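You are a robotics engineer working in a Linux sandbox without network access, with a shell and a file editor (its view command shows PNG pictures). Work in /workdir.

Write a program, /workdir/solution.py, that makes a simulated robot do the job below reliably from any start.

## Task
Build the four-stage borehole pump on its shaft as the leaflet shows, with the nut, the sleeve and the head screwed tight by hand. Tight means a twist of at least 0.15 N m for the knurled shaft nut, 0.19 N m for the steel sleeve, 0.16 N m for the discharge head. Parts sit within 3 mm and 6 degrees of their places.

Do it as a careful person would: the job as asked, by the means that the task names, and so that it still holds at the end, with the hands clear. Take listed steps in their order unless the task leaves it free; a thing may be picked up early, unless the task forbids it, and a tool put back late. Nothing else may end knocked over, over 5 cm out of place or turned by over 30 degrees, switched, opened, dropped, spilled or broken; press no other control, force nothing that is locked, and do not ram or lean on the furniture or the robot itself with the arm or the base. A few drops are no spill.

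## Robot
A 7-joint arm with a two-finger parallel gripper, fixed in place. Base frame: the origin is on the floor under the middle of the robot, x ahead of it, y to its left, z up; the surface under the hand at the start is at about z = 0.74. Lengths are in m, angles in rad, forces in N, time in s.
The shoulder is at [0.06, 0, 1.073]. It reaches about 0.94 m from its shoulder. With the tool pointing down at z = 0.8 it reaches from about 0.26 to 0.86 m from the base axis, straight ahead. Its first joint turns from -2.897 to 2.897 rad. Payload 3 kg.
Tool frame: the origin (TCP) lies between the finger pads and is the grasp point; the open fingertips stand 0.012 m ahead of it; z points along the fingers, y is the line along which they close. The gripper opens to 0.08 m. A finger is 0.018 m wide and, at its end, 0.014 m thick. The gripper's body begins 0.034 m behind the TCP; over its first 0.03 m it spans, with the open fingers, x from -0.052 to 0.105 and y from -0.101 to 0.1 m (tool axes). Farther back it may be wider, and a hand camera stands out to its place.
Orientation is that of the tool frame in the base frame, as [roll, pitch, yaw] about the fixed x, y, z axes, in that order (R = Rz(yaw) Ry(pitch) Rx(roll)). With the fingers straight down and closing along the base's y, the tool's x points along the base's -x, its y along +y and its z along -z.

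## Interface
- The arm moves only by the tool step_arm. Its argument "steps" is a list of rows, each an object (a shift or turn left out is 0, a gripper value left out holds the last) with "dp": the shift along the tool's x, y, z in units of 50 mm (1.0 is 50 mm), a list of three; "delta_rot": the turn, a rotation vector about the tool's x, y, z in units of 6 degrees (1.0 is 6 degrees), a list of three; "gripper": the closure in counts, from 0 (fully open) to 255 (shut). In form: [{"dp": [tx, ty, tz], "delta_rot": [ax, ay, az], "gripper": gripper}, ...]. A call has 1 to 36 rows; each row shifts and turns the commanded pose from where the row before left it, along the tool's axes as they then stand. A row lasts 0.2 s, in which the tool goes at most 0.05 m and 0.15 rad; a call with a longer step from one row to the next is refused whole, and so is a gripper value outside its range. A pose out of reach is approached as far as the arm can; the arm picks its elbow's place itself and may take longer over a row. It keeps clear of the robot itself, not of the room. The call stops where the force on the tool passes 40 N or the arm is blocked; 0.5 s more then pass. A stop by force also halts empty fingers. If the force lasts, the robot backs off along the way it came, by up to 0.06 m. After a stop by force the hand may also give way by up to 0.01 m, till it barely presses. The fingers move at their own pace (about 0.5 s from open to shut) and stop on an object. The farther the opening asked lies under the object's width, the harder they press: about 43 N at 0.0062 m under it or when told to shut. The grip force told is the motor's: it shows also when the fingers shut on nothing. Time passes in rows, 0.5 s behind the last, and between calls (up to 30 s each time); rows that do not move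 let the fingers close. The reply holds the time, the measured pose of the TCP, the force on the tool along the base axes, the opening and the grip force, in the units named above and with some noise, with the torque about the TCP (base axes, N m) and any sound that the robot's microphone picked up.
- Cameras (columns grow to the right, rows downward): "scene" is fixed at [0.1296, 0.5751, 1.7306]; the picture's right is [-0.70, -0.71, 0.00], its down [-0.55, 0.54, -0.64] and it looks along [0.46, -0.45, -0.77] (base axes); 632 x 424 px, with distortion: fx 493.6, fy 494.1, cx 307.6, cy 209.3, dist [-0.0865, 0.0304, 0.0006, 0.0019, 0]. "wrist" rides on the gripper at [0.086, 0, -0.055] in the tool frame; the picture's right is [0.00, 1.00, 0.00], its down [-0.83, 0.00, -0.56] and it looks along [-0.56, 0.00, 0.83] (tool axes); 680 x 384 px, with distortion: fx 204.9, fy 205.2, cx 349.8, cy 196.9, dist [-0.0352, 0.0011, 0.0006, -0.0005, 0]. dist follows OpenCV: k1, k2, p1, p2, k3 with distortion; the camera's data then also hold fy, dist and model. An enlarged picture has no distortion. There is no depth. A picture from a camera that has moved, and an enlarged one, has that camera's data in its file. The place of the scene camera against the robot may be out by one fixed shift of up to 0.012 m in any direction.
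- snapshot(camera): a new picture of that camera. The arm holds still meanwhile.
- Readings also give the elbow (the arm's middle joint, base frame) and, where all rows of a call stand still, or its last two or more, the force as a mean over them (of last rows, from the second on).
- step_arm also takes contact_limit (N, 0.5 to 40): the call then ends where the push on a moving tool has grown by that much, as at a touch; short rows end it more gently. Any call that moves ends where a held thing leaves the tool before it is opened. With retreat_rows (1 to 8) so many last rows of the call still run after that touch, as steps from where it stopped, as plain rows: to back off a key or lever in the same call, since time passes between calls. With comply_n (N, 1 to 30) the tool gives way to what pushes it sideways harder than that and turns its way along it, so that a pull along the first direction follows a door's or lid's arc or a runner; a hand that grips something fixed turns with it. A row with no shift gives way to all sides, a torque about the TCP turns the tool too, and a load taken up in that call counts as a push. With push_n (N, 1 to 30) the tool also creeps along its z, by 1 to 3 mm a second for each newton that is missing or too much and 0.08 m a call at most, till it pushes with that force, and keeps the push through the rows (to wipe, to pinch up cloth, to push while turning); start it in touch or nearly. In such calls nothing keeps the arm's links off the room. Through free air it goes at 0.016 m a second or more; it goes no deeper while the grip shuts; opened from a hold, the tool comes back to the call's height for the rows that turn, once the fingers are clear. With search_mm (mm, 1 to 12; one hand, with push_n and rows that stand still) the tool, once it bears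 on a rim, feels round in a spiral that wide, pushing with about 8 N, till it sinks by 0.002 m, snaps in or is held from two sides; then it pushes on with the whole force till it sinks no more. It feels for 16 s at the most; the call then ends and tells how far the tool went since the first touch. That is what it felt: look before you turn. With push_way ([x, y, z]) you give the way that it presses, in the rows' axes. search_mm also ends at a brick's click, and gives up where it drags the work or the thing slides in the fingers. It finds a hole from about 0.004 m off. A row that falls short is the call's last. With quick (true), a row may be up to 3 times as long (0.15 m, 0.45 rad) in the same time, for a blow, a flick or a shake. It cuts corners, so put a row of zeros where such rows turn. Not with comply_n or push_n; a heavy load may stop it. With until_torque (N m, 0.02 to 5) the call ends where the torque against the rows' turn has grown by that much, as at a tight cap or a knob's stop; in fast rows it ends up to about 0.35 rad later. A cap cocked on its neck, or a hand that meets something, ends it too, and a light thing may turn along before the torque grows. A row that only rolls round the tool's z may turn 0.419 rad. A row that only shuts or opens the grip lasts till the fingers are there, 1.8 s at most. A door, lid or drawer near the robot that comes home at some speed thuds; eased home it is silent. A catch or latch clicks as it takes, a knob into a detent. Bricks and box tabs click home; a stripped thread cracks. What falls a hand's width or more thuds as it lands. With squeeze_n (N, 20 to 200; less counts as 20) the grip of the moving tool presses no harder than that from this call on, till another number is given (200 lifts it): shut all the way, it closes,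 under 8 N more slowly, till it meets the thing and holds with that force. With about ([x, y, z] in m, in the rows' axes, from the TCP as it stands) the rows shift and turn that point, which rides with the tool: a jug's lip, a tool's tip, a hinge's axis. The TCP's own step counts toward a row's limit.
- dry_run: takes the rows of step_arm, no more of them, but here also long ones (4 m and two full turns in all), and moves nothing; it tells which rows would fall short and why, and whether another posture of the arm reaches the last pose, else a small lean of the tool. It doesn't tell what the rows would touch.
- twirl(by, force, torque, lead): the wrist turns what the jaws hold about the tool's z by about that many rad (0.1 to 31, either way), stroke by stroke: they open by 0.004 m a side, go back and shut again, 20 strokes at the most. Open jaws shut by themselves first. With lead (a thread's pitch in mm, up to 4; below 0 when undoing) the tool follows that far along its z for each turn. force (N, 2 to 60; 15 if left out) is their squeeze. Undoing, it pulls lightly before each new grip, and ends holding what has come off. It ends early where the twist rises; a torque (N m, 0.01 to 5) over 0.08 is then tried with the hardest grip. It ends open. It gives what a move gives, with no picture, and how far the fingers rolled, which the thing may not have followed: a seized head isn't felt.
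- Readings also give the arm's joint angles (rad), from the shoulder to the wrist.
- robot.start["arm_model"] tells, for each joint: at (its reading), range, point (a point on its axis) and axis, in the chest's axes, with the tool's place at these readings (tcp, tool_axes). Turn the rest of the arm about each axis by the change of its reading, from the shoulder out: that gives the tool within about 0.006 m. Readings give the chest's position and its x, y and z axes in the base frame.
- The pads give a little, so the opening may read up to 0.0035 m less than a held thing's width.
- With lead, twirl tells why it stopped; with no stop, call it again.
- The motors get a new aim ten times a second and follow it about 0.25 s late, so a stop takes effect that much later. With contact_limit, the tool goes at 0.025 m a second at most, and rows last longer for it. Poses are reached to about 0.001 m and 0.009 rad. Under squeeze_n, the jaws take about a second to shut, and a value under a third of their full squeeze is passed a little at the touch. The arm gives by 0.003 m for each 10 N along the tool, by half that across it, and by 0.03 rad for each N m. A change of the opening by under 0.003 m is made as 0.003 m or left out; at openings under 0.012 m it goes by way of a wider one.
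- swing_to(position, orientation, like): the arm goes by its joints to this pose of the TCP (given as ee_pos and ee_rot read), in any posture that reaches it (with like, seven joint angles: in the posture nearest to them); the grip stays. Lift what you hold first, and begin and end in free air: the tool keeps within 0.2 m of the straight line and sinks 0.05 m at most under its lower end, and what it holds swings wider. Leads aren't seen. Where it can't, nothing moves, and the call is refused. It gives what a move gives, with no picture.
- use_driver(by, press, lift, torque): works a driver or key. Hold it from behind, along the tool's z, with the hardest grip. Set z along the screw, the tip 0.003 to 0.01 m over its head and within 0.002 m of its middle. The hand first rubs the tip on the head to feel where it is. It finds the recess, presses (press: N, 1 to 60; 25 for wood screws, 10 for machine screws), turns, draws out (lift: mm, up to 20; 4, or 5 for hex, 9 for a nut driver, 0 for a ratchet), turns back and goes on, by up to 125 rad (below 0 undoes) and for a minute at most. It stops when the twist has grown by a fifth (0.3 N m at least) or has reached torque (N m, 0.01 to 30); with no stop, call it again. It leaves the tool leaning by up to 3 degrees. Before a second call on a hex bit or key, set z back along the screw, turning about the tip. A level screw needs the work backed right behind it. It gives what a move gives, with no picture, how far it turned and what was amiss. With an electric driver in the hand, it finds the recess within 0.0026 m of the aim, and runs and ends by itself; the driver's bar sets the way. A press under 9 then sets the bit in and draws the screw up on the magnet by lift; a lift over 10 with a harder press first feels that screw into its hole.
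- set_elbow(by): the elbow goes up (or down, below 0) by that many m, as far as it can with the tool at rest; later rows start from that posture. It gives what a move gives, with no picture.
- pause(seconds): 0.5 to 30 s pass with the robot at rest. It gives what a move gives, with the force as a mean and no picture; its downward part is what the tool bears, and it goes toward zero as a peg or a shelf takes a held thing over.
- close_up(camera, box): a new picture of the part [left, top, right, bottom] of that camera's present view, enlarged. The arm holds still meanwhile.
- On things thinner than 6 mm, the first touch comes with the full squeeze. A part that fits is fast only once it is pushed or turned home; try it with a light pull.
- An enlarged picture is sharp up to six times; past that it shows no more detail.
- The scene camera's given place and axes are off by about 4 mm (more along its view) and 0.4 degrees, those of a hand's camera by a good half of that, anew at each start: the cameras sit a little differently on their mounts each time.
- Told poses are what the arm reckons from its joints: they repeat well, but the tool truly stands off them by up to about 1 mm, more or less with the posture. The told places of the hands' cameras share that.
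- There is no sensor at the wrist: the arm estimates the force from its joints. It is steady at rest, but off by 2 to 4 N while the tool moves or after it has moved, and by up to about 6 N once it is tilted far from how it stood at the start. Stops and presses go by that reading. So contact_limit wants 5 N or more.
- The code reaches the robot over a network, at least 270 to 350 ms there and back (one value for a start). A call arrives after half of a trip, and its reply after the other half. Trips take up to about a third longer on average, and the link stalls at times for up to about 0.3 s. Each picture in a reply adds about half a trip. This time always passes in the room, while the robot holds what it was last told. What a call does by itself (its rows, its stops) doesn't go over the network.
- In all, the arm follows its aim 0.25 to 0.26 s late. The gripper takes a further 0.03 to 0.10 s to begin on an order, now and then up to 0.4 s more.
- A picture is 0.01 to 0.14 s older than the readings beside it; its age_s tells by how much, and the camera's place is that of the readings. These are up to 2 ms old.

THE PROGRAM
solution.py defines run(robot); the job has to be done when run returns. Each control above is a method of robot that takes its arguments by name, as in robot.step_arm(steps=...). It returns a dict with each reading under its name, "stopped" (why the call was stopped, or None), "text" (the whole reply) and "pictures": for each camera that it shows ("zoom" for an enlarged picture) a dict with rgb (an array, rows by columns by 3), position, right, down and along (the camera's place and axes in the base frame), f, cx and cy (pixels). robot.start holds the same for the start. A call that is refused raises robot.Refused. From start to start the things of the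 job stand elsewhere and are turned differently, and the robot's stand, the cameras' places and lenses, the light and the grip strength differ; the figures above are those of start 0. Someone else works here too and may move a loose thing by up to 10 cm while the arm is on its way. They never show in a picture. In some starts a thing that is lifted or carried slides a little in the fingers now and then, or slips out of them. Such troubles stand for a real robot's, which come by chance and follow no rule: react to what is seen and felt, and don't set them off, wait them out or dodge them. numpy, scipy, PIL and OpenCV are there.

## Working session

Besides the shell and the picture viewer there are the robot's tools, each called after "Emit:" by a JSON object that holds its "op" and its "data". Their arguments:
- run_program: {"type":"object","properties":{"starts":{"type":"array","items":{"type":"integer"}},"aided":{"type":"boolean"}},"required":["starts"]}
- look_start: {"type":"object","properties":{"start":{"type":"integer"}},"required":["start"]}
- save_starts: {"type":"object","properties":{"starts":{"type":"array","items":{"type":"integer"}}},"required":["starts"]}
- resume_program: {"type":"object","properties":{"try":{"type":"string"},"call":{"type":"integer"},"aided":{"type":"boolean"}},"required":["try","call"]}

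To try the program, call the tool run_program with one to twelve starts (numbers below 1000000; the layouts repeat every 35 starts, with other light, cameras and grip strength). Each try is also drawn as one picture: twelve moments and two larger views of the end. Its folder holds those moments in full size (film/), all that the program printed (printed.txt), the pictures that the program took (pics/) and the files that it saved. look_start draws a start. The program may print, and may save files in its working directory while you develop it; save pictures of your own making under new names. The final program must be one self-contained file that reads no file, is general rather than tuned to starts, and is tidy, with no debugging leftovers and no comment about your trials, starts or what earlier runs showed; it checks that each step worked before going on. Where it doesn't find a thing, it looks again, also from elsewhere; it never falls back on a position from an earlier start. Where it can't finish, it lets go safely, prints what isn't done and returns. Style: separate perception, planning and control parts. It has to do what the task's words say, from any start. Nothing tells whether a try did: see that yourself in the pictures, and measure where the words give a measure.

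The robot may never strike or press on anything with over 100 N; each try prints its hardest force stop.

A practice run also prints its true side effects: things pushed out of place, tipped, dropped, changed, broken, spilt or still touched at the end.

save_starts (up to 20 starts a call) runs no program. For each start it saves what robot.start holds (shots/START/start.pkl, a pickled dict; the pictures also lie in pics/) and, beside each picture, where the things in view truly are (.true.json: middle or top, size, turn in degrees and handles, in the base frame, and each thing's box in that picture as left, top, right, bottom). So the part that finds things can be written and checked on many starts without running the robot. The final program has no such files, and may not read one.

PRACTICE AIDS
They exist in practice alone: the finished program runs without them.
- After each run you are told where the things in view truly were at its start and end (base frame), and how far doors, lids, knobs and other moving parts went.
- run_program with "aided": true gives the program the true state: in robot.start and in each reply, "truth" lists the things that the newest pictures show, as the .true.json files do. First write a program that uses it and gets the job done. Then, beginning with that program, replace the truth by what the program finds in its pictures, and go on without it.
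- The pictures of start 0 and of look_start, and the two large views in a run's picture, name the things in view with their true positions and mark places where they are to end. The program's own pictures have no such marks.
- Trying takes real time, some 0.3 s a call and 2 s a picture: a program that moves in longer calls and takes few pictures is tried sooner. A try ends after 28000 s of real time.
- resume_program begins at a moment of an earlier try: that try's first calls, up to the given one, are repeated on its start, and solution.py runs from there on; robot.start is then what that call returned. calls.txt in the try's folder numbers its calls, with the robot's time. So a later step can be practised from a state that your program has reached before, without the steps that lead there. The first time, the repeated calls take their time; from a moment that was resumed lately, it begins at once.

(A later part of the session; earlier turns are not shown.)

```bash
cd /workdir && ls && ls dev dev/src dev/exp && wc -l dev/src/*.py && cat dev/build.py && cat dev/dbg.py && cat dev/exp/unflip.py
```

```text
dev
pics
runs
shots
solution.py
start0
dev:
benches.pkl
build.py
cam.py
core0.py
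dbg.py
exp
lib.py
mont.py
src
src_v1
x0.py
x1.py

dev/exp:
flip.py
head1.py
head2.py
unflip.py

dev/src:
10_head.py
20_shapes.py
30_fit.py
35_hand.py
40_survey.py
50_measure.py
60_plan.py
70_arm.py
80_job.py
   87 dev/src/10_head.py
  197 dev/src/20_shapes.py
  140 dev/src/30_fit.py
   18 dev/src/35_hand.py
  288 dev/src/40_survey.py
  109 dev/src/50_measure.py
  250 dev/src/60_plan.py
  160 dev/src/70_arm.py
  441 dev/src/80_job.py
 1690 total
# build.py final | dev [run step [experiment.py]]
import sys,glob,base64,zlib,pickle
src=''.join(open(f).read() for f in sorted(glob.glob('/workdir/dev/src/*.py')))
if sys.argv[1]=='final':
    src=''.join(l for l in src.splitlines(True) if not l.rstrip().endswith('#dbg'))
else:
    src+=open('/workdir/dev/dbg.py').read()
    if len(sys.argv)>2:
        d=glob.glob('/workdir/runs/%03d_*'%int(sys.argv[2]))[0]; f=(glob.glob(d+'/state%02d.pkl'%int(sys.argv[3]))+glob.glob(d+'/state%03d.pkl'%int(sys.argv[3])))[0]
        b=open(f,'rb').read(); print(d,'call',pickle.loads(b)['call'])
        src+='STATE=%r\nFIRST=%d\n'%(base64.b64encode(zlib.compress(b)),int(sys.argv[3]))
        if len(sys.argv)>4: src+=open(sys.argv[4]).read()
    else: src+='STATE=None\n'
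compile(src,'solution.py','exec'); open('/workdir/solution.py','w').write(src)


import pickle, traceback
np.set_printoptions(precision=4, suppress=True, linewidth=200)
CALLS = [0, 0.0, 0]; GUARD = [0, 0]
_survey = Builder.survey
def _counted_survey(self, *a, **k):
    GUARD[1] += 1; return _survey(self, *a, **k)
Builder.survey = _counted_survey
def log(*a):
    print("[%d %.0f p%d]" % tuple(CALLS), *[np.round(x, 2 if np.abs(x).max() > 1.3 else 4) if isinstance(x, (np.ndarray, np.floating)) else x for x in a])
class Counted:
    def __init__(s, r): s._r = r; s.start = r.start; s.Refused = r.Refused
    def __getattr__(s, n):
        def f(**k):
            CALLS[0] += 1
            if GUARD[1] > 4 + GUARD[0]: raise RuntimeError("guard")
            r = getattr(s._r, n)(**k)
            CALLS[1] = r.get("time_s", CALLS[1]); CALLS[2] += len(r.get("pictures") or ())
            return r
        return f
def checkpoint(b, number):
    if number != getattr(b, '_last', None): GUARD[0] = GUARD[1]
    b._last = number
    B = b.bench; pp = lambda p: p and (p.p, p.R)
    pickle.dump(dict(mount=b.arm.mount, axis=pp(b.axis), stand=pp(B.stand), leaflet=pp(B.leaflet), top=B.top, stack=B.stack_top, middle=B.middle,
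                     things=[(t.kind.name, pp(t.pose)) for t in B.things], call=CALLS[0], done=b.done, sleeve_top=b.sleeve_top), open("state%03d.pkl" % CALLS[0], "wb"))
    log("STEP", number, STEPS[number].kind.name if number < len(STEPS) else "", b.arm.reply["joint angles"])
def restore(b, d):
    K = {s.kind.name: s.kind for s in STEPS}
    b.arm.mount = d["mount"]; b.axis = Pose(*d["axis"]); b.bench = B = Bench(Pose(*d["stand"]), d["leaflet"] and Pose(*d["leaflet"]))
    b.done = d.get("done", FIRST); b.sleeve_top = d.get("sleeve_top"); B.top = d["top"]; B.stack_top = d["stack"]; B.middle = d["middle"]; B.things = [Thing(K[n], Pose(*p)) for n, p in d["things"]]
_run = run
def run(robot):
    try:
        if STATE:
            import base64, zlib
            d = pickle.loads(zlib.decompress(base64.b64decode(STATE))); CALLS[0] = d["call"]
            b = Builder(Counted(robot)); restore(b, d)
            if "experiment" in globals(): experiment(b)
            else:
                b.assemble()
                b.arm.move(b.arm.pose.at_height(1.08))
        else: _run(Counted(robot))
    except Exception:
        print(traceback.format_exc()[-1200:])
    print("END", CALLS, " " * 2000)
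def experiment(b):
    r=b.arm.robot.dry_run(steps=[{"dp":[0,0,-.2]}]); log({k:v for k,v in r.items() if k!="truth"})
    b.assemble()
    a=b.arm
    b.go(tool_over(b.axis.p,1.05,0),opening=.08)
```

```bash
cd /workdir && cat dev/src/10_head.py dev/src/20_shapes.py dev/src/30_fit.py
```

```text
"""Builds the four-stage borehole pump on its shaft.

Parts of the program:
  shapes      what the parts look like and how they are held
  perception  colour survey of the bench, edge fits of single parts, camera calibration
  planning    reach, clearance, choice of grasps and of free places
  control     arm motions
  job         the steps of the leaflet, each checked before the next
"""
import itertools
from dataclasses import dataclass, field

import cv2
import numpy as np
from scipy.spatial.transform import Rotation

MM = 1e-3
DEG = np.pi / 180
TABLE_Z = 0.74
UP = np.array([0.0, 0.0, 1.0])
SHOULDER = np.array([0.06, 0.0, 1.073])


class Trouble(Exception):
    """A step did not work."""


def rot(vector):
    return Rotation.from_rotvec(vector).as_matrix()


def rotvec(matrix):
    return Rotation.from_matrix(matrix).as_rotvec()


def rot_z(angle):
    return rot([0, 0, angle])


def unit(v):
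    return v / np.maximum(np.linalg.norm(v, axis=-1, keepdims=True), 1e-12)


def wrap(angle, period=2 * np.pi):
    return (angle + period / 2) % period - period / 2


def level(angle):
    """The horizontal unit vector with this heading."""
    return np.array([np.cos(angle), np.sin(angle), 0.0])


def heading(v):
    return np.arctan2(v[1], v[0])


def gap(a, b):
    """Horizontal distance."""
    return float(np.hypot(a[0] - b[0], a[1] - b[1]))


def lean_of(R):
    """Angle between a frame's z axis and the vertical."""
    return float(np.arccos(np.clip(R[2, 2], -1, 1)))


@dataclass
class Pose:
    p: np.ndarray
    R: np.ndarray = field(default_factory=lambda: np.eye(3))

    def __matmul__(self, other):
        return Pose(self.p + self.R @ other.p, self.R @ other.R)

    def inverse(self):
        return Pose(-self.R.T @ self.p, self.R.T)

    def apply(self, points):
        return points @ self.R.T + self.p

    def shifted(self, by):
        return Pose(self.p + by, self.R)

    def at_height(self, z):
        return Pose(np.array([self.p[0], self.p[1], z]), self.R)


# ======================================================================================
# Shapes (sizes in mm, z up from the foot; a polygon's radius is taken across its flats)
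# ======================================================================================

def rim(radius, z, sides=0, centre=(0, 0), turn=0.0):
    """Points and tangents of a level circle, or of a polygon with a corner at `turn`."""
    count = 12 * int(np.clip(radius / 3, 3, 8))
    a = (np.arange(count) + 0.5) / count * 2 * np.pi
    normal = (np.floor(a * sides / (2 * np.pi)) + 0.5) * 2 * np.pi / sides if sides else a
    r = radius / np.cos(a - normal)
    a, normal = a + turn, normal + turn
    points = np.c_[centre[0] + r * np.cos(a), centre[1] + r * np.sin(a), np.full(count, z)]
    return points * MM, np.c_[-np.sin(normal), np.cos(normal), np.zeros(count)]


def line(a, b, count):
    a, b = np.array(a, float), np.array(b, float)
    share = (np.arange(count)[:, None] + 0.5) / count
    return (a + share * (b - a)) * MM, np.tile(unit(b - a), (count, 1))


def hex_ridges(r0, z0, r1, z1, count):
    corners = [level(k * 60 * DEG) / np.cos(30 * DEG) for k in range(6)]
    return [line(c * r0 + z0 * UP, c * r1 + z1 * UP, count) for c in corners]


class Shape:
    """A stack of bodies (z0, z1, r0, r1, sides), less bores, with the edges that show."""

    def __init__(self, bodies, edges, bores=()):
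        self.bodies, self.bores = bodies, bores
        self.points = np.vstack([e[0] for e in edges])
        self.tangents = np.vstack([e[1] for e in edges])
        self.height = max(b[1] for b in bodies) * MM
        self.radius = max(max(b[2:4]) for b in bodies) * MM
        self.profile = MM * np.array([(r / np.cos(np.pi / sides) if sides else r, z)
                                      for z0, z1, r0, r1, sides in bodies for r, z in ((r0, z0), (r1, z1))])

    def depth_below(self, R):
        """How far the lowest point lies under the middle of the foot, in this attitude."""
        lean = lean_of(R)
        return float((self.profile @ [np.sin(lean), -np.cos(lean)]).max())

    @staticmethod
    def _within(points, bodies, margin):
        x, y, z = np.moveaxis(points / MM, -1, 0)
        distance, angle = np.hypot(x, y), np.arctan2(y, x)
        found = np.zeros(z.shape, bool)
        for z0, z1, r0, r1, sides in bodies:
            reach = distance
            if sides:
                corner = np.pi / 4 if sides == 4 else 0.0
                reach = distance * np.cos((angle - corner) % (2 * np.pi / sides) - np.pi / sides)
            found |= (z > z0 + margin / 2) & (z < z1 - margin / 2) & (
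                reach < r0 + (r1 - r0) * (z - z0) / (z1 - z0) - margin)
        return found

    def contains(self, points):
        return self._within(points, self.bodies, 0.2) & ~self._within(points, self.bores, -0.2)

    def visible_edges(self, eye):
        """Points and tangents of the edges and flanks seen from `eye` (the shape's frame)."""
        edges = [(self.points, self.tangents)]
        distance = np.hypot(*eye[:2]) / MM
        for z0, z1, r0, r1, sides in self.bodies:
            if not sides and r0 == r1 and z1 - z0 > 5 and distance > 1.2 * r0:
                for side in (-1, 1):
                    foot = r0 * level(heading(eye) + side * np.arccos(r0 / distance))
                    edges.append(line(foot + z0 * UP, foot + z1 * UP, int(min(z1 - z0, 60) / 1.5)))
        points, tangents = (np.vstack(e) for e in zip(*edges))
        steps = np.geomspace(0.7 * MM, 2 * self.radius + self.height, 36)
        rays = points[:, None] + unit(eye - points)[:, None] * steps[:, None]
        seen = ~self.contains(rays).any(axis=1)
        return points[seen], tangents[seen]


IMPELLER_SHAPE = Shape(
    [(0, 1.8, 20, 20, 0), (0, 21.8, 6.9, 6.9, 6)],
    [rim(20, 1.6), rim(6.9, 21.8, 6), rim(4.15, 21.8, 6), *hex_ridges(6.9, 11, 6.9, 21.5, 6)],
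    [(0, 22, 4.15, 4.15, 6)])
BOWL_SHAPE = Shape(
    [(0, 21, 25, 25, 0), (20, 22, 26, 24, 0)],
    [rim(24.9, 0.4), rim(24.9, 21.2), rim(21.3, 22.1), rim(8.4, 22.1), rim(10.8, 22.1)],
    [(0, 22, 8.4, 8.4, 0)])
BUSH_SHAPE = Shape(
    [(0, 11.8, 8.4, 8.4, 0)],
    [rim(8.4, 0.5), rim(8.4, 11.6), rim(4.8, 11.7)],
    [(0, 12, 4.8, 4.8, 0)])
NUT_SHAPE = Shape(
    [(0, 12, 10.7, 10.7, 0)],
    [rim(10.6, 0.6), rim(10.7, 11.9), rim(3.3, 12)],
    [(0, 12, 3.2, 3.2, 0)])
SEAT_SHAPE = Shape(
    [(0, 35.5, 25, 25, 0), (34, 37, 26.5, 23.5, 0)],
    [rim(25, 0.3), rim(24.9, 35.6), rim(10.2, 36.2)],
    [(0, 37, 10.2, 10.2, 0)])
VALVE_SHAPE = Shape(
    [(0, 6, 9.5, 9.5, 0), (5.5, 7.8, 16, 16, 0), (7, 22.6, 7, 7, 0), (22, 24, 7.4, 6, 0)],
    [rim(16, 5.6), rim(15.9, 7.8), rim(6.9, 22.6), rim(6, 24)])
HEAD_SHAPE = Shape(
    [(0, 8, 25.5, 25.5, 0), (7, 13.6, 27.9, 27.9, 0), (13, 19, 28.8, 20, 0),
     (12, 36.6, 18.5, 18.5, 6), (35, 38.4, 19.8, 17, 6)],
    [rim(27.9, 8), rim(27.9, 13.6), rim(18.5, 36.6, 6), rim(16.9, 38.5, 6), rim(11.1, 38.2),
     *hex_ridges(18.5, 20, 18.5, 36.6, 8)],
    [(0, 39, 11.1, 11.1, 0)])
SLEEVE_SHAPE = Shape(
    [(0, 141, 28, 28, 0)],
    [rim(28, 0), rim(26, 0), rim(28, 141), rim(26, 141)],
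    [(0, 141, 26, 26, 0)])

BOLTS = [(x, y) for x in (-46, 46) for y in (-46, 46)]
STAND_SHAPE = Shape(
    [(0, 6.5, 55, 55, 4), (6, 17, 36, 36, 0), (15, 45, 28, 28, 0), (44, 51.5, 25.5, 25.5, 0),
     (52, 152, 4.3, 4.3, 0)],
    [rim(55, 6.5, 4, turn=45 * DEG), rim(28, 45), rim(24, 53), rim(2, 165),
     *(rim(4.6, 10.5, centre=b) for b in BOLTS)])
SHAFT_SHAPE = Shape(
    [(53, 150.7, 4, 4, 6), (150, 153.4, 4.3, 2.95, 6), (153, 164, 3, 3, 0)],
    [rim(4, 150.7, 6), rim(2.95, 153.4, 6), *hex_ridges(4, 150.7, 2.95, 153.4, 4),
     *hex_ridges(4, 115, 4, 150.7, 10)])
SHAFT_TOP = TABLE_Z + 165 * MM


@dataclass(frozen=True)
class Kind:
    """A sort of part. Upright, it is gripped `grip_height` over its foot, where it is `width`
    wide; otherwise at one of its `waists` (mm), where it is widest. It stays on the bench at
    the leans in `rests`, and `rights_itself` from a lean of so many degrees. An `even` part
    looks the same either way up."""
    name: str
    shape: Shape
    colour: str
    grip_height: float
    width: float
    waists: tuple
    rests: tuple
    rights_itself: int
    even: bool = False
    hexagon: bool = False
    squeeze: float = 30

    def comes_to_rest(self, lean):
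        """The lean at which the part ends up when it is let go at this one."""
        if lean < (self.rights_itself + 5) * DEG:
            return 0.0
        return min(np.array(self.rests) * DEG, key=lambda rest: abs(rest - lean))


IMPELLER = Kind("stage impeller", IMPELLER_SHAPE, "pale", 0.024, 0.016, (3,), (0, 90, 130, 180), 50, hexagon=True)
BOWL = Kind("diffuser bowl", BOWL_SHAPE, "dark", 0.022, 0.05, (11,), (0, 90, 180), 35)
BUSH = Kind("shaft bush", BUSH_SHAPE, "red", 0.015, 0.017, (6,), (0, 90, 180), 25, even=True)
NUT = Kind("shaft nut", NUT_SHAPE, "brass", 0.015, 0.022, (6,), (0, 90, 180), 25, even=True)
SEAT = Kind("valve seat", SEAT_SHAPE, "blue", 0.036, 0.05, (12, 18, 25), (0, 90, 180), 25)
VALVE = Kind("check valve", VALVE_SHAPE, "yellow", 0.025, 0.014, (7,), (0, 119, 180), 50)
SLEEVE = Kind("steel sleeve", SLEEVE_SHAPE, "steel", 0.136, 0.056, (15, 35, 70, 106, 126), (0, 90, 180), 0,
              even=True, squeeze=200)
HEAD = Kind("discharge head", HEAD_SHAPE, "brass", 0.036, 0.043, (11,), (0, 105, 180), 35, hexagon=True)


@dataclass(eq=False)
class Thing:
    """A loose part; its pose is that of the middle of its foot."""
    kind: Kind
    pose: Pose

    @property
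    def centre(self):
        return self.pose.apply(UP * self.kind.shape.height / 2)

    @property
    def upright(self):
        return lean_of(self.pose.R) < 15 * DEG

    def moved(self, motion):
        return Thing(self.kind, motion @ self.pose)

    def turned_over(self):
        """The same room, taken up with the ends changed."""
        return Thing(self.kind, self.pose @ Pose(self.kind.shape.height * UP, rot([0, np.pi, 0])))

    def outline(self):
        return prism(self.pose, self.kind.shape.radius, self.kind.shape.height)


def prism(pose, radius, height, sides=16, turn=0.0):
    ring = [radius * level(turn + 2 * np.pi * k / sides) for k in range(sides)]
    return pose.apply(np.array([p + z * UP for p in ring for z in (0, height)]))


def standing_at(point, yaw=0.0):
    return Pose(np.array([point[0], point[1], TABLE_Z]), rot_z(yaw))


def resting_at(shape, point, yaw, lean):
    """A shape on the bench, its middle over `point` and its axis leaning towards `yaw`."""
    R = rot_z(yaw) @ rot([0, lean, 0])
    return Pose(point - R[:, 2] * shape.height / 2, R).at_height(TABLE_Z + shape.depth_below(R))
# ======================================================================================
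# Perception: cameras and edge fits
# ======================================================================================

class View:
    """A picture with its camera. `mount` corrects the camera's told place and axes;
    `screen` tells which base-frame points the robot's own hand hides from it."""

    def __init__(self, picture, mount=np.zeros(6), screen=None):
        self.rgb = picture["rgb"]
        self.size = np.array(self.rgb.shape[1::-1])
        self.told = Pose(np.array(picture["position"], float),
                         np.array([picture[k] for k in ("right", "down", "along")], float).T)
        self.focal = np.array([picture["f"], picture.get("fy", picture["f"])], float)
        self.centre = np.array([picture["cx"], picture["cy"]], float)
        self.dist = np.array(picture.get("dist", np.zeros(5)), float)
        self.screen = screen
        self._gradients = {}
        self.set_mount(mount)

    def set_mount(self, mount):
        self.pose = self.told @ Pose(mount[:3], rot(mount[3:]))

    def project(self, points):
        """Pixels of base-frame points; points behind the camera fall far outside."""
        local = (points - self.pose.p) @ self.pose.R
        x, y = np.moveaxis(local[..., :2] / np.maximum(local[..., 2:], 1e-4), -1, 0)
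        if self.dist.any():
            k1, k2, p1, p2, k3 = self.dist
            r2 = np.minimum(x * x + y * y, 6.0)
            k = 1 + r2 * (k1 + r2 * (k2 + r2 * k3))
            x, y = (x * k + 2 * p1 * x * y + p2 * (r2 + 2 * x * x),
                    y * k + p1 * (r2 + 2 * y * y) + 2 * p2 * x * y)
        return self.centre + self.focal * np.stack([x, y], axis=-1)

    def in_frame(self, pixels, margin=2):
        return ((pixels >= margin) & (pixels <= self.size - 1 - margin)).all(axis=-1)

    def shows(self, points):
        shown = self.in_frame(self.project(points))
        return shown & ~self.screen(points) if self.screen else shown

    def scale_at(self, point):
        """Pixels per metre."""
        return self.focal[0] / max((point - self.pose.p) @ self.pose.R[:, 2], 0.01)

    def normals(self, points, tangents):
        along = unit(self.project(points + tangents * 1e-4) - self.project(points))
        return along[..., ::-1] * [1, -1]

    def contrast(self, pixels, normals, blur):
        """Strength of the edges at these pixels, across the given normals."""
        if blur not in self._gradients:
            smooth = cv2.GaussianBlur(np.log(self.rgb.astype(np.float32) + 20), (0, 0), blur)
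            self._gradients[blur] = [cv2.Sobel(smooth, cv2.CV_32F, *d, scale=blur / 8)
                                     for d in ((1, 0), (0, 1))]
        gx, gy = (sample(g, pixels) for g in self._gradients[blur])
        return np.linalg.norm(gx * normals[..., :1] + gy * normals[..., 1:], axis=-1)


def sample(image, pixels):
    """Interpolated values of an image at an array of pixels (0 outside of it)."""
    flat = np.clip(pixels.reshape(-1, 2), -1e4, 1e4).astype(np.float32)
    rows = -(-len(flat) // 1024)
    padded = np.resize(flat, (rows, 1024, 2))
    values = cv2.remap(image, padded, None, cv2.INTER_LINEAR)
    return values.reshape(rows * 1024, -1)[:len(flat)].reshape(pixels.shape[:-1] + image.shape[2:])


FAINT_EDGE, CLEAR_EDGE = 0.012, 0.06


def edges_in_view(view, shape, pose):
    points, tangents = shape.visible_edges(pose.inverse().apply(view.pose.p))
    shown = view.shows(pose.apply(points))
    return points[shown], tangents[shown]


def edge_scores(view, shape, pose, shifts, blur):
    """How well the shape's edges lie on the picture's, for each shift of the pose."""
    points, tangents = edges_in_view(view, shape, pose)
    if len(points) < 20:
        return np.zeros(len(shifts))
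    keep = slice(None, None, max(1, len(points) // 120))
    points, tangents = pose.apply(points[keep]), tangents[keep] @ pose.R.T
    normals = view.normals(points, tangents)
    pixels = view.project(points + np.asarray(shifts)[:, None])
    along = view.contrast(pixels, normals[:, ::-1] * [1, -1], blur)
    across = view.contrast(pixels, normals, blur)
    return (np.minimum(across, CLEAR_EDGE) / CLEAR_EDGE * (across > 1.5 * along)).mean(axis=1)


def nearest_edges(view, pixels, normals, width):
    """Offsets along the normals to the edges near these pixels, and the edges' weights."""
    offsets = np.linspace(-width, width, int(4 * width) + 1)
    profile = view.contrast(pixels[:, None] + normals[:, None] * offsets[:, None], normals[:, None], 1.0)
    middle = profile[:, 1:-1]
    peak = (middle >= profile[:, :-2]) & (middle > profile[:, 2:]) & (middle > FAINT_EDGE)
    merit = peak * np.sqrt(middle) * np.exp(-(offsets[1:-1] / width) ** 2)
    row, best = np.arange(len(pixels)), merit.argmax(axis=1)
    left, top, right = (profile[row, best + k] for k in range(3))
    finer = 0.5 * (left - right) / np.minimum(left - 2 * top + right, -1e-9)
    found = offsets[best + 1] + np.clip(finer, -0.5, 0.5) * (offsets[1] - offsets[0])
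    return found, peak[row, best] * np.minimum(top / CLEAR_EDGE, 1.0)


def fit_edges(views, shape, place, start, spread, widths=(8, 5, 3, 2.5)):
    """Adjusts the numbers `start` till the shape at the pose `place(numbers)` lies on the
    edges in the views. `spread` tells how far each number may be expected to be off.
    Returns the adjusted numbers."""
    start, spread = np.array(start, float), np.array(spread, float)
    numbers = start.copy()
    for width in widths:
        pose = place(numbers)
        edges = [edges_in_view(v, shape, pose) for v in views]
        if sum(len(points) for points, _ in edges) < 30:
            break

        def pixels_at(trial):
            placed = place(trial)
            return [v.project(placed.apply(points)) for v, (points, _) in zip(views, edges)]

        for _ in range(3):
            pose = place(numbers)
            normals = [v.normals(pose.apply(p), t @ pose.R.T) for v, (p, t) in zip(views, edges)]
            pixels = pixels_at(numbers)
            hits = [nearest_edges(v, px, n, width) for v, px, n in zip(views, pixels, normals) if len(px)]
            misses, weights = (np.concatenate(h) for h in zip(*hits))
            slopes = np.array([
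                ((np.vstack(pixels_at(numbers + step)) - np.vstack(pixels)) * np.vstack(normals)).sum(axis=1)
                for step in np.diag(spread * 1e-3)]).T / 1e-3
            change = np.zeros(len(numbers))
            for _ in range(4):
                trust = 0.2 * weights / (1 + ((misses - slopes @ change) / (0.3 * width)) ** 2)
                change = np.linalg.solve(slopes.T @ (slopes * trust[:, None]) + np.eye(len(numbers)),
                                         slopes.T @ (trust * misses) - (numbers - start) / spread)
            numbers = numbers + change * spread
    return numbers
```

```bash
cd /workdir && cat dev/src/35_hand.py dev/src/40_survey.py dev/src/50_measure.py
```

```text
WRIST_CAMERA = np.array([0.086, 0.0, -0.055])


def hand_screen(tool, opening):
    """A test for which points the hand's body and fingers hide from the wrist camera."""
    def hidden(points):
        ray = tool.inverse().apply(points) - WRIST_CAMERA
        covered = -ray[..., 0] > 2.6 * ray[..., 2]
        for face in (0.011, 0.0, -0.011):
            share = (face - WRIST_CAMERA[0]) / np.minimum(ray[..., 0], -1e-6)
            out = np.abs(ray[..., 1]) * share - opening / 2
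            ahead = WRIST_CAMERA[2] + ray[..., 2] * share
            covered |= (share < 1) & (ahead < 0.013) & (out > -0.001) & (
                out < 0.017 + np.clip(-ahead * 0.7, 0, 0.015))
        return covered
    return hidden


# ======================================================================================
# Perception: colour survey of the bench
# ======================================================================================

def tones(rgb):
    """Per pixel, in logarithms: red over green, blue over green, brightness."""
    log = cv2.GaussianBlur(np.log(rgb.astype(np.float32) + 8), (0, 0), 0.7)
    return np.dstack([log[..., 0] - log[..., 1], log[..., 2] - log[..., 1], log.mean(axis=2)])


def colour_masks(tone):
    """Sorts tones, taken relative to the bench top's, into the colours of the job."""
    red, blue, bright = np.moveaxis(tone, -1, 0)
    grey = (red + blue > 0.065) & (np.abs(red - 0.07) < 0.12) & (np.abs(blue - 0.1) < 0.14)
    warm = (blue < -0.2) & (red > 0.08) & (red < 0.6)
    return {"bench": (np.hypot(red, blue) < 0.05) & (bright > -0.7) & (bright < 0.45),
            "red": (red > 0.4) & (blue > -0.3),
            "blue": blue - red > 0.6,
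            "brass": warm,
            "yellow": warm & (blue < -0.7) & (bright > -0.3),
            "grey": grey | (bright > 0.55) | (bright < -1.2),
            "dark": grey & (bright < -0.25) & (blue > red),
            "pale": grey & (bright > -0.35) & (red > blue + 0.02),
            "steel": grey & (bright > -0.25) & (red < blue + 0.025) | (bright > 0.65)}


def disc(radius):
    return cv2.getStructuringElement(cv2.MORPH_ELLIPSE, (int(radius) * 2 + 1,) * 2)


def mean_under(kernel, values):
    return cv2.filter2D(values.astype(np.float32), -1, kernel / np.float32(kernel.sum()),
                        borderType=cv2.BORDER_CONSTANT)


def grown(mask, radius):
    return cv2.dilate(mask.astype(np.uint8), disc(radius)) > 0


def square_grid(half, step):
    axis = np.arange(-round(half / step), round(half / step) + 1) * step
    return np.array([[x, y, 0] for x in axis for y in axis])


class Patch:
    """A square piece of the bench as one view shows it, redrawn as if from straight above."""
    CELL = 2 * MM
    HEIGHT = TABLE_Z + 10 * MM

    def __init__(self, view, centre, half):
        self.view = view
        axis = np.arange(-half, half, self.CELL)
        x, y = np.meshgrid(centre[0] + axis, centre[1] + axis, indexing="ij")
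        self.points = np.dstack([x, y, np.full(x.shape, self.HEIGHT)])
        self.in_view = view.shows(self.points)
        tone = sample(tones(view.rgb), view.project(self.points))
        tone -= self._bench_tone(tone)
        for _ in range(2):
            bare = (colour_masks(tone)["bench"] & self.in_view).astype(np.float32)
            tone -= cv2.GaussianBlur(tone * bare[..., None], (0, 0), 20) / (
                cv2.GaussianBlur(bare, (0, 0), 20)[..., None] + 0.02)
        self.masks = {name: mask & self.in_view for name, mask in colour_masks(tone).items()}
        self.masks["open"] = self.in_view.copy()

    def _bench_tone(self, tone):
        """The commonest tone among the greenest third of the patch."""
        values = tone[self.in_view] if self.in_view.any() else np.zeros((1, 3), np.float32)
        values = values[::max(1, len(values) // 20000)]
        tint = values[:, :2].max(axis=1)
        common = np.median(values[tint <= np.percentile(tint, 35)], axis=0)
        for _ in range(4):
            alike = np.hypot(*(values - common)[:, :2].T) < 0.04
            common = np.median(values[alike], axis=0) if alike.any() else common
        return common

    def cells_of(self, points):
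        """The cells (row, column) in which these points are seen."""
        eye = self.view.pose.p
        depth = np.maximum(eye[2] - points[..., 2:], 0.02)
        shadow = eye + (points - eye) * (eye[2] - self.HEIGHT) / depth
        return np.round((shadow - self.points[0, 0])[..., :2] / self.CELL).astype(np.int32)

    def point_at(self, cell, z):
        """The point at height z that is seen in this cell."""
        eye = self.view.pose.p
        point = self.points[0, 0] + np.array([cell[0], cell[1], 0]) * self.CELL
        return eye + (point - eye) * (eye[2] - z) / (eye[2] - self.HEIGHT)

    def cover_of(self, corners):
        """The cells that the convex body with these corners covers in the view."""
        hull = cv2.convexHull(np.ascontiguousarray(self.cells_of(corners)[:, ::-1]))
        return cv2.fillConvexPoly(np.zeros(self.in_view.shape, np.uint8), hull, 1) > 0

    def blank(self, cells):
        for mask in self.masks.values():
            mask &= ~cells

    def blank_surroundings(self):
        """Leaves out what is not bench top and is too large for a part or runs out of view."""
        other = cv2.morphologyEx((self.masks["open"] & ~self.masks["bench"]).astype(np.uint8),
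                                 cv2.MORPH_OPEN, disc(2))
        count, labels, stats, _ = cv2.connectedComponentsWithStats(other)
        unwanted = np.hypot(stats[:, 2], stats[:, 3]) * self.CELL > 0.4
        unwanted[np.unique(labels[grown(~np.pad(self.in_view[1:-1, 1:-1], 1), 3)])] = True
        unwanted[0] = False
        self.blank(grown(unwanted[labels], 2))

    def spots(self, colour, radius, least):
        """The cells in which a round spot of this colour and size lies, the best first."""
        mask, radius = self.masks[colour], radius / self.CELL
        ring = disc(1.35 * radius + 5)
        ring -= np.pad(disc(1.35 * radius + 1), 4)
        score = cv2.GaussianBlur(mean_under(disc(radius), mask) - 0.8 * mean_under(ring, mask), (0, 0), 1.5)
        cells = np.argwhere((score == cv2.dilate(score, disc(radius))) & (score > least))
        return sorted(cells, key=lambda cell: -score[tuple(cell)])


def find_stand(patch):
    """The rough place of a blue plate with a brass middle; None if there is none."""
    blue, brass = patch.masks["blue"], patch.masks["brass"]
    score = (np.minimum(mean_under(disc(30), blue), 0.5) * np.minimum(mean_under(disc(26), brass), 0.15)
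             * mean_under(disc(28), blue | brass) * (mean_under(disc(70), patch.masks["bench"]) > 0.35))
    if score.max() < 0.015:
        return None
    return patch.point_at(np.unravel_index(score.argmax(), score.shape), TABLE_Z + 12 * MM)


LEAFLET_HALF_WIDTH, LEAFLET_DEPTH, LEAFLET_HEIGHT = 0.205, 0.145, 0.265


def leaflet_points(across, up):
    """Points of the leaflet's leaning face; its frame sits on its foot, x pointing backwards."""
    across, up = (g.ravel() for g in np.meshgrid(across, up))
    return np.c_[up * LEAFLET_DEPTH, across * LEAFLET_HALF_WIDTH, up * LEAFLET_HEIGHT]


def find_leaflet(views, stand):
    """The leaflet's pose, from the large pale sheet near the stand; None if there is none."""
    sheets = []
    for view in views:
        tone = tones(view.rgb)
        around = view.project(prism(stand, 0.11, 0, sides=90))
        tone -= np.median(sample(tone, around[view.in_frame(around)]), axis=0)
        paper = (colour_masks(tone)["pale"] & (tone[..., 2] > 0.1)).astype(np.float32)
        sheets.append(cv2.GaussianBlur(paper, (0, 0), 1.5))
    foot = np.linspace(-0.9, 0.9, 9)
    inside = np.vstack([leaflet_points([-0.95, -0.5, 0, 0.5, 0.95], np.linspace(0.1, 0.95, 6)),
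                        leaflet_points(foot, [0.035])])
    outside = np.vstack([leaflet_points([-1.07, 1.07], np.linspace(0.05, 0.9, 6)),
                         leaflet_points(foot, [0]) - [0.015, 0, 0]])

    def paper_share(points):
        return np.mean([sample(s, v.project(points)).mean(axis=1) for v, s in zip(views, sheets)], axis=0)

    def best_of(places, yaws):
        scores = np.array([paper_share(places[:, None] + inside @ rot_z(yaw).T)
                           - paper_share(places[:, None] + outside @ rot_z(yaw).T) for yaw in yaws])
        i, j = np.unravel_index(scores.argmax(), scores.shape)
        return scores[i, j], yaws[i], places[j]

    away = heading(stand.p - SHOULDER)
    score, yaw, place = best_of(stand.p + 0.25 * level(away) + square_grid(0.24, 0.016),
                                away + np.arange(-64, 65, 8) * DEG)
    score, yaw, place = best_of(place + square_grid(0.03, 0.004), yaw + np.arange(-8, 9, 2) * DEG)
    return Pose(place, rot_z(yaw)) if score > 0.15 else None


def find_standing_sleeve(patch):
    """The sleeve on its end. Its wall mirrors the bench; only its rim shows, as a thin ring."""
    top = TABLE_Z + SLEEVE_SHAPE.height
    eye = patch.view.pose.p[2]
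    radius = 0.027 / patch.CELL * (eye - patch.HEIGHT) / (eye - top)
    steel = patch.masks["steel"]
    size = int(radius) + 8

    def on_ring(ring_radius, mask):
        ring = cv2.circle(np.zeros((2 * size + 1,) * 2, np.uint8), (size, size), round(ring_radius), 1)
        return mean_under(ring, mask)

    score = on_ring(radius, grown(steel, 1)) - on_ring(radius - 6, steel) - on_ring(radius + 6, steel)
    if score.max() < 0.65:
        return None
    return Thing(SLEEVE, standing_at(patch.point_at(np.unravel_index(score.argmax(), score.shape), top)))


def find_lying_sleeve(patch):
    """The sleeve on its side, where its outline best covers steel; None if there is none."""
    steel, grey = patch.masks["steel"], patch.masks["grey"] | patch.masks["steel"]
    density = mean_under(disc(18), steel)
    if density.max() < 0.25:
        return None
    rough, reach = np.array(np.unravel_index(density.argmax(), density.shape)), 60
    place = patch.point_at(rough, TABLE_Z + SLEEVE_SHAPE.radius)

    def around(mask, half):
        return np.pad(mask, half)[rough[0]:rough[0] + 2 * half + 1, rough[1]:rough[1] + 2 * half + 1]

    steel, grey, bench = (around(m, 2 * reach) for m in (steel, grey, patch.masks["bench"]))
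    best = (0.42, None)
    for yaw in np.arange(0, 180, 4) * DEG:
        pose = resting_at(SLEEVE_SHAPE, place, yaw, 90 * DEG)
        outline = around(patch.cover_of(prism(pose, SLEEVE_SHAPE.radius, SLEEVE_SHAPE.height)), reach)
        border = grown(outline, 5) & ~outline
        score = mean_under(outline, 0.3 * steel + 0.7 * grey - 0.3 * bench) - 0.3 * mean_under(border, grey)
        cell = np.array(np.unravel_index(score.argmax(), score.shape))
        if score.max() > best[0]:
            centre = patch.point_at(rough + cell - 2 * reach, TABLE_Z + SLEEVE_SHAPE.radius)
            best = score.max(), Thing(SLEEVE, resting_at(SLEEVE_SHAPE, centre, yaw, 90 * DEG))
    return best[1]


def find_things(patch):
    """The loose parts in a patch, by colour and size. Each is blanked once it is found."""
    things = []

    def take(thing):
        things.append(thing)
        patch.blank(grown(patch.cover_of(thing.outline()), 2))

    sleeve = find_standing_sleeve(patch) or find_lying_sleeve(patch)
    if sleeve:
        take(sleeve)
    for kind, least in ((SEAT, 0.4), (VALVE, 0.48), (HEAD, 0.55), (BOWL, 0.4), (IMPELLER, 0.36),
                        (VALVE, 0.3), (NUT, 0.36), (BUSH, 0.33)):
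        for cell in patch.spots(kind.colour, kind.shape.radius, least):
            if patch.masks["open"][tuple(cell)]:
                take(Thing(kind, standing_at(patch.point_at(cell, TABLE_Z + 0.45 * kind.shape.height))))
    return things


class Bench:
    """What is known of the bench: the stand, the leaflet, the loose parts, the bare top."""
    HALF = 0.66
    STEEPEST_VIEW = 48 * DEG

    def __init__(self, stand, leaflet):
        self.stand, self.leaflet = stand, leaflet
        self.middle = stand.p.copy()
        self.stack_top = TABLE_Z + 53 * MM
        self.things = []
        self.top = None

    def update(self, view):
        """Takes in a wide view: adds what it shows and forgets what has left its place."""
        patch = Patch(view, self.middle, self.HALF)
        eye = view.pose.p
        steep = np.linalg.norm((patch.points - eye)[..., :2], axis=-1) < (
            (eye[2] - TABLE_Z) * np.tan(self.STEEPEST_VIEW))
        bare = patch.masks["bench"] & steep
        self.top = bare if self.top is None else self.top | bare
        self.things = [t for t in self.things if not self._is_bare(patch, bare, t)]

        patch.blank(patch.cover_of(prism(self.stand, 0.033, self.stack_top - TABLE_Z + 0.003)))
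        patch.blank(patch.cover_of(prism(self.stand, 0.008, SHAFT_TOP - TABLE_Z + 0.003)))
        patch.masks["blue"] &= ~patch.cover_of(prism(self.stand, 0.086, 0.008, 4, 45 * DEG))
        if self.leaflet:
            patch.blank(patch.cover_of(self.leaflet.apply(np.vstack([
                leaflet_points([-1.05, 1.05], [-0.03, 1.03]), [[0.21, 0.215, 0], [0.21, -0.215, 0]]]))))
        patch.blank_surroundings()
        for thing in find_things(patch):
            cell = np.clip(patch.cells_of(thing.centre), 0, len(steep) - 1)
            if steep[tuple(cell)]:
                self.note(thing)

    @staticmethod
    def _is_bare(patch, bare, thing):
        shape = thing.kind.shape
        top = thing.centre + abs(thing.pose.R[2, 2]) * shape.height / 2 * UP
        cover = patch.cover_of(prism(Pose(top), shape.radius, 0))
        return cover.any() and bare[cover].mean() > 0.87

    def note(self, thing):
        """Records a thing in place of any that were believed to be where it is."""
        self.things = [t for t in self.things if gap(t.centre, thing.centre) > 0.8 * (
            t.kind.shape.radius + thing.kind.shape.radius)] + [thing]

    def forget(self, thing):
        self.things = [t for t in self.things if t is not thing]

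    def edge_distance(self, points):
        """How far these points lie inside the part of the bench top that has been seen."""
        solid = cv2.morphologyEx(np.pad(self.top, 60).astype(np.uint8), cv2.MORPH_CLOSE, disc(18))
        count, labels, stats, _ = cv2.connectedComponentsWithStats(1 - solid)
        solid |= (stats[:, cv2.CC_STAT_AREA] * Patch.CELL ** 2 < 0.05)[labels]
        depth = cv2.distanceTransform(solid, cv2.DIST_L2, 3) * Patch.CELL
        return sample(depth, ((points - self.middle)[..., 1::-1] + self.HALF) / Patch.CELL + 60)


# ======================================================================================
# Perception: exact poses from enlarged pictures
# ======================================================================================

GOOD_FIT = 0.6
NO_SHIFT = np.zeros((1, 3))


def fit_quality(views, shape, pose):
    return float(np.mean([edge_scores(v, shape, pose, NO_SHIFT, 1.5)[0] for v in views]))


def best_shifts(view, shape, poses, shifts, blur):
    """Each pose at its best shift, the best of them first."""
    scored = []
    for pose in poses:
        scores = edge_scores(view, shape, pose, shifts, blur)
        scored.append((scores.max(), pose.shifted(shifts[scores.argmax()])))
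    return [pose for _, pose in sorted(scored, key=lambda s: -s[0])]


def refine(view, shape, guesses, spread, axes=np.eye(3), pivot=None):
    """Fits the shape, starting from each guess; returns the best pose and its quality.
    `spread` holds three shifts along and three turns about `axes`, through `pivot`."""
    results = []
    for guess in guesses:
        frame = Pose(guess.apply(UP * shape.height / 2) if pivot is None else pivot, axes)
        local = frame.inverse() @ guess

        def place(numbers):
            return frame @ Pose(numbers[:3], rot(numbers[3:])) @ local

        pose = place(fit_edges([view], shape, place, np.zeros(6), np.maximum(spread, 1e-6)))
        results.append((pose, fit_quality([view], shape, pose)))
    return max(results, key=lambda r: r[1])


def turned(pose, angles):
    return [pose @ Pose(np.zeros(3), rot_z(a)) for a in angles]


def locate_stand(view, rough):
    """The stand's pose near a rough place, and the quality of the fit."""
    step = 2.5 / view.scale_at(rough)
    guesses = best_shifts(view, STAND_SHAPE, turned(standing_at(rough), np.arange(0, 90, 5) * DEG),
                          square_grid(0.025, step), 2.5)
    return refine(view, STAND_SHAPE, guesses[:2], [0.003, 0.003, 0, 0, 0, 0.05])


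def calibrate(views, stand):
    """From views all round the stand: its exact pose, and how the camera sits on the hand."""
    def place(numbers):
        for view in views:
            view.set_mount(numbers[3:])
        return standing_at(numbers, numbers[2])

    numbers = fit_edges(views, STAND_SHAPE, place, [*stand.p[:2], heading(stand.R[:, 0]), *np.zeros(6)],
                        [0.005, 0.005, 0.05, *[0.003] * 3, *[0.004] * 3], widths=(12, 12, 8, 5, 3, 2.5))
    stand = place(numbers)
    return stand, numbers[3:], fit_quality(views, STAND_SHAPE, stand)


def shaft_yaw(views, stand):
    """The heading of a corner of the shaft's hexagon."""
    yaws = np.arange(0, 60, 2) * DEG
    scores = [fit_quality(views, SHAFT_SHAPE, standing_at(stand.p, yaw)) for yaw in yaws]
    return fit_edges(views, SHAFT_SHAPE, lambda n: standing_at(stand.p, n[0]),
                     [yaws[np.argmax(scores)]], [0.05], widths=(3, 2.5))[0]


def locate_near(view, thing, reach):
    """The thing's pose within `reach` of where it is believed to be, and the fit's quality."""
    shape = thing.kind.shape
    shifts = square_grid(reach, max(2.5 / view.scale_at(thing.centre), reach / 50))
    if thing.upright:
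        poses = turned(thing.pose, np.arange(-30, 30, 10) * DEG if thing.kind.hexagon else [0])
        spread = [0.003, 0.003, 0, 0, 0, 0.1 if thing.kind.hexagon else 0]
    else:
        middle = Pose(thing.centre)
        poses = [middle @ Pose(np.zeros(3), rot_z(a)) @ middle.inverse() @ thing.pose
                 for a in np.arange(-9, 10, 3) * DEG]
        spread = [0.003, 0.003, 0, 0, 0, 0.1]
    return refine(view, shape, best_shifts(view, shape, poses, shifts, 2.5)[:3], spread)


def locate_in_hand(view, tool, thing):
    """The pose of a held thing, which may have slid or pivoted between the pads."""
    shape = thing.kind.shape
    local = tool.inverse() @ thing.pose
    poses = [tool @ Pose(np.zeros(3), rot([0, a, 0])) @ local for a in np.arange(-20, 21, 4) * DEG]
    shifts = square_grid(0.012, 0.0007)[:, [0, 2, 1]] @ tool.R.T
    guesses = [thing.pose] + best_shifts(view, shape, poses, shifts, 3.0)[:3]
    spin = 0.04 if thing.kind.hexagon else 0
    return refine(view, shape, guesses, [0.002, 0.0007, 0.002, 0.004, 0.03, spin], tool.R, tool.p)


def locate_on_pump(view, kind, axis, play, lowest, highest):
    """The pose of a part within `play` of the pump's axis, its foot between two heights, and
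    the quality of the fit."""
    shape = kind.shape
    poses = turned(axis.at_height(lowest), np.arange(0, 60 if kind is HEAD else 1, 6) * DEG)
    heights = np.arange(0, highest - lowest, 0.0007)[:, None] * UP
    shifts = (heights[:, None] + square_grid(play, 0.001)).reshape(-1, 3)
    sideways = max(play / 2, 0.0003)
    pose, quality = refine(view, shape, best_shifts(view, shape, poses, shifts, 2.0)[:2],
                           [sideways, sideways, 0.002, 0.02, 0.02, 0.05 if kind.hexagon else 0])
    return pose, quality * (pose.p[2] > lowest)
```

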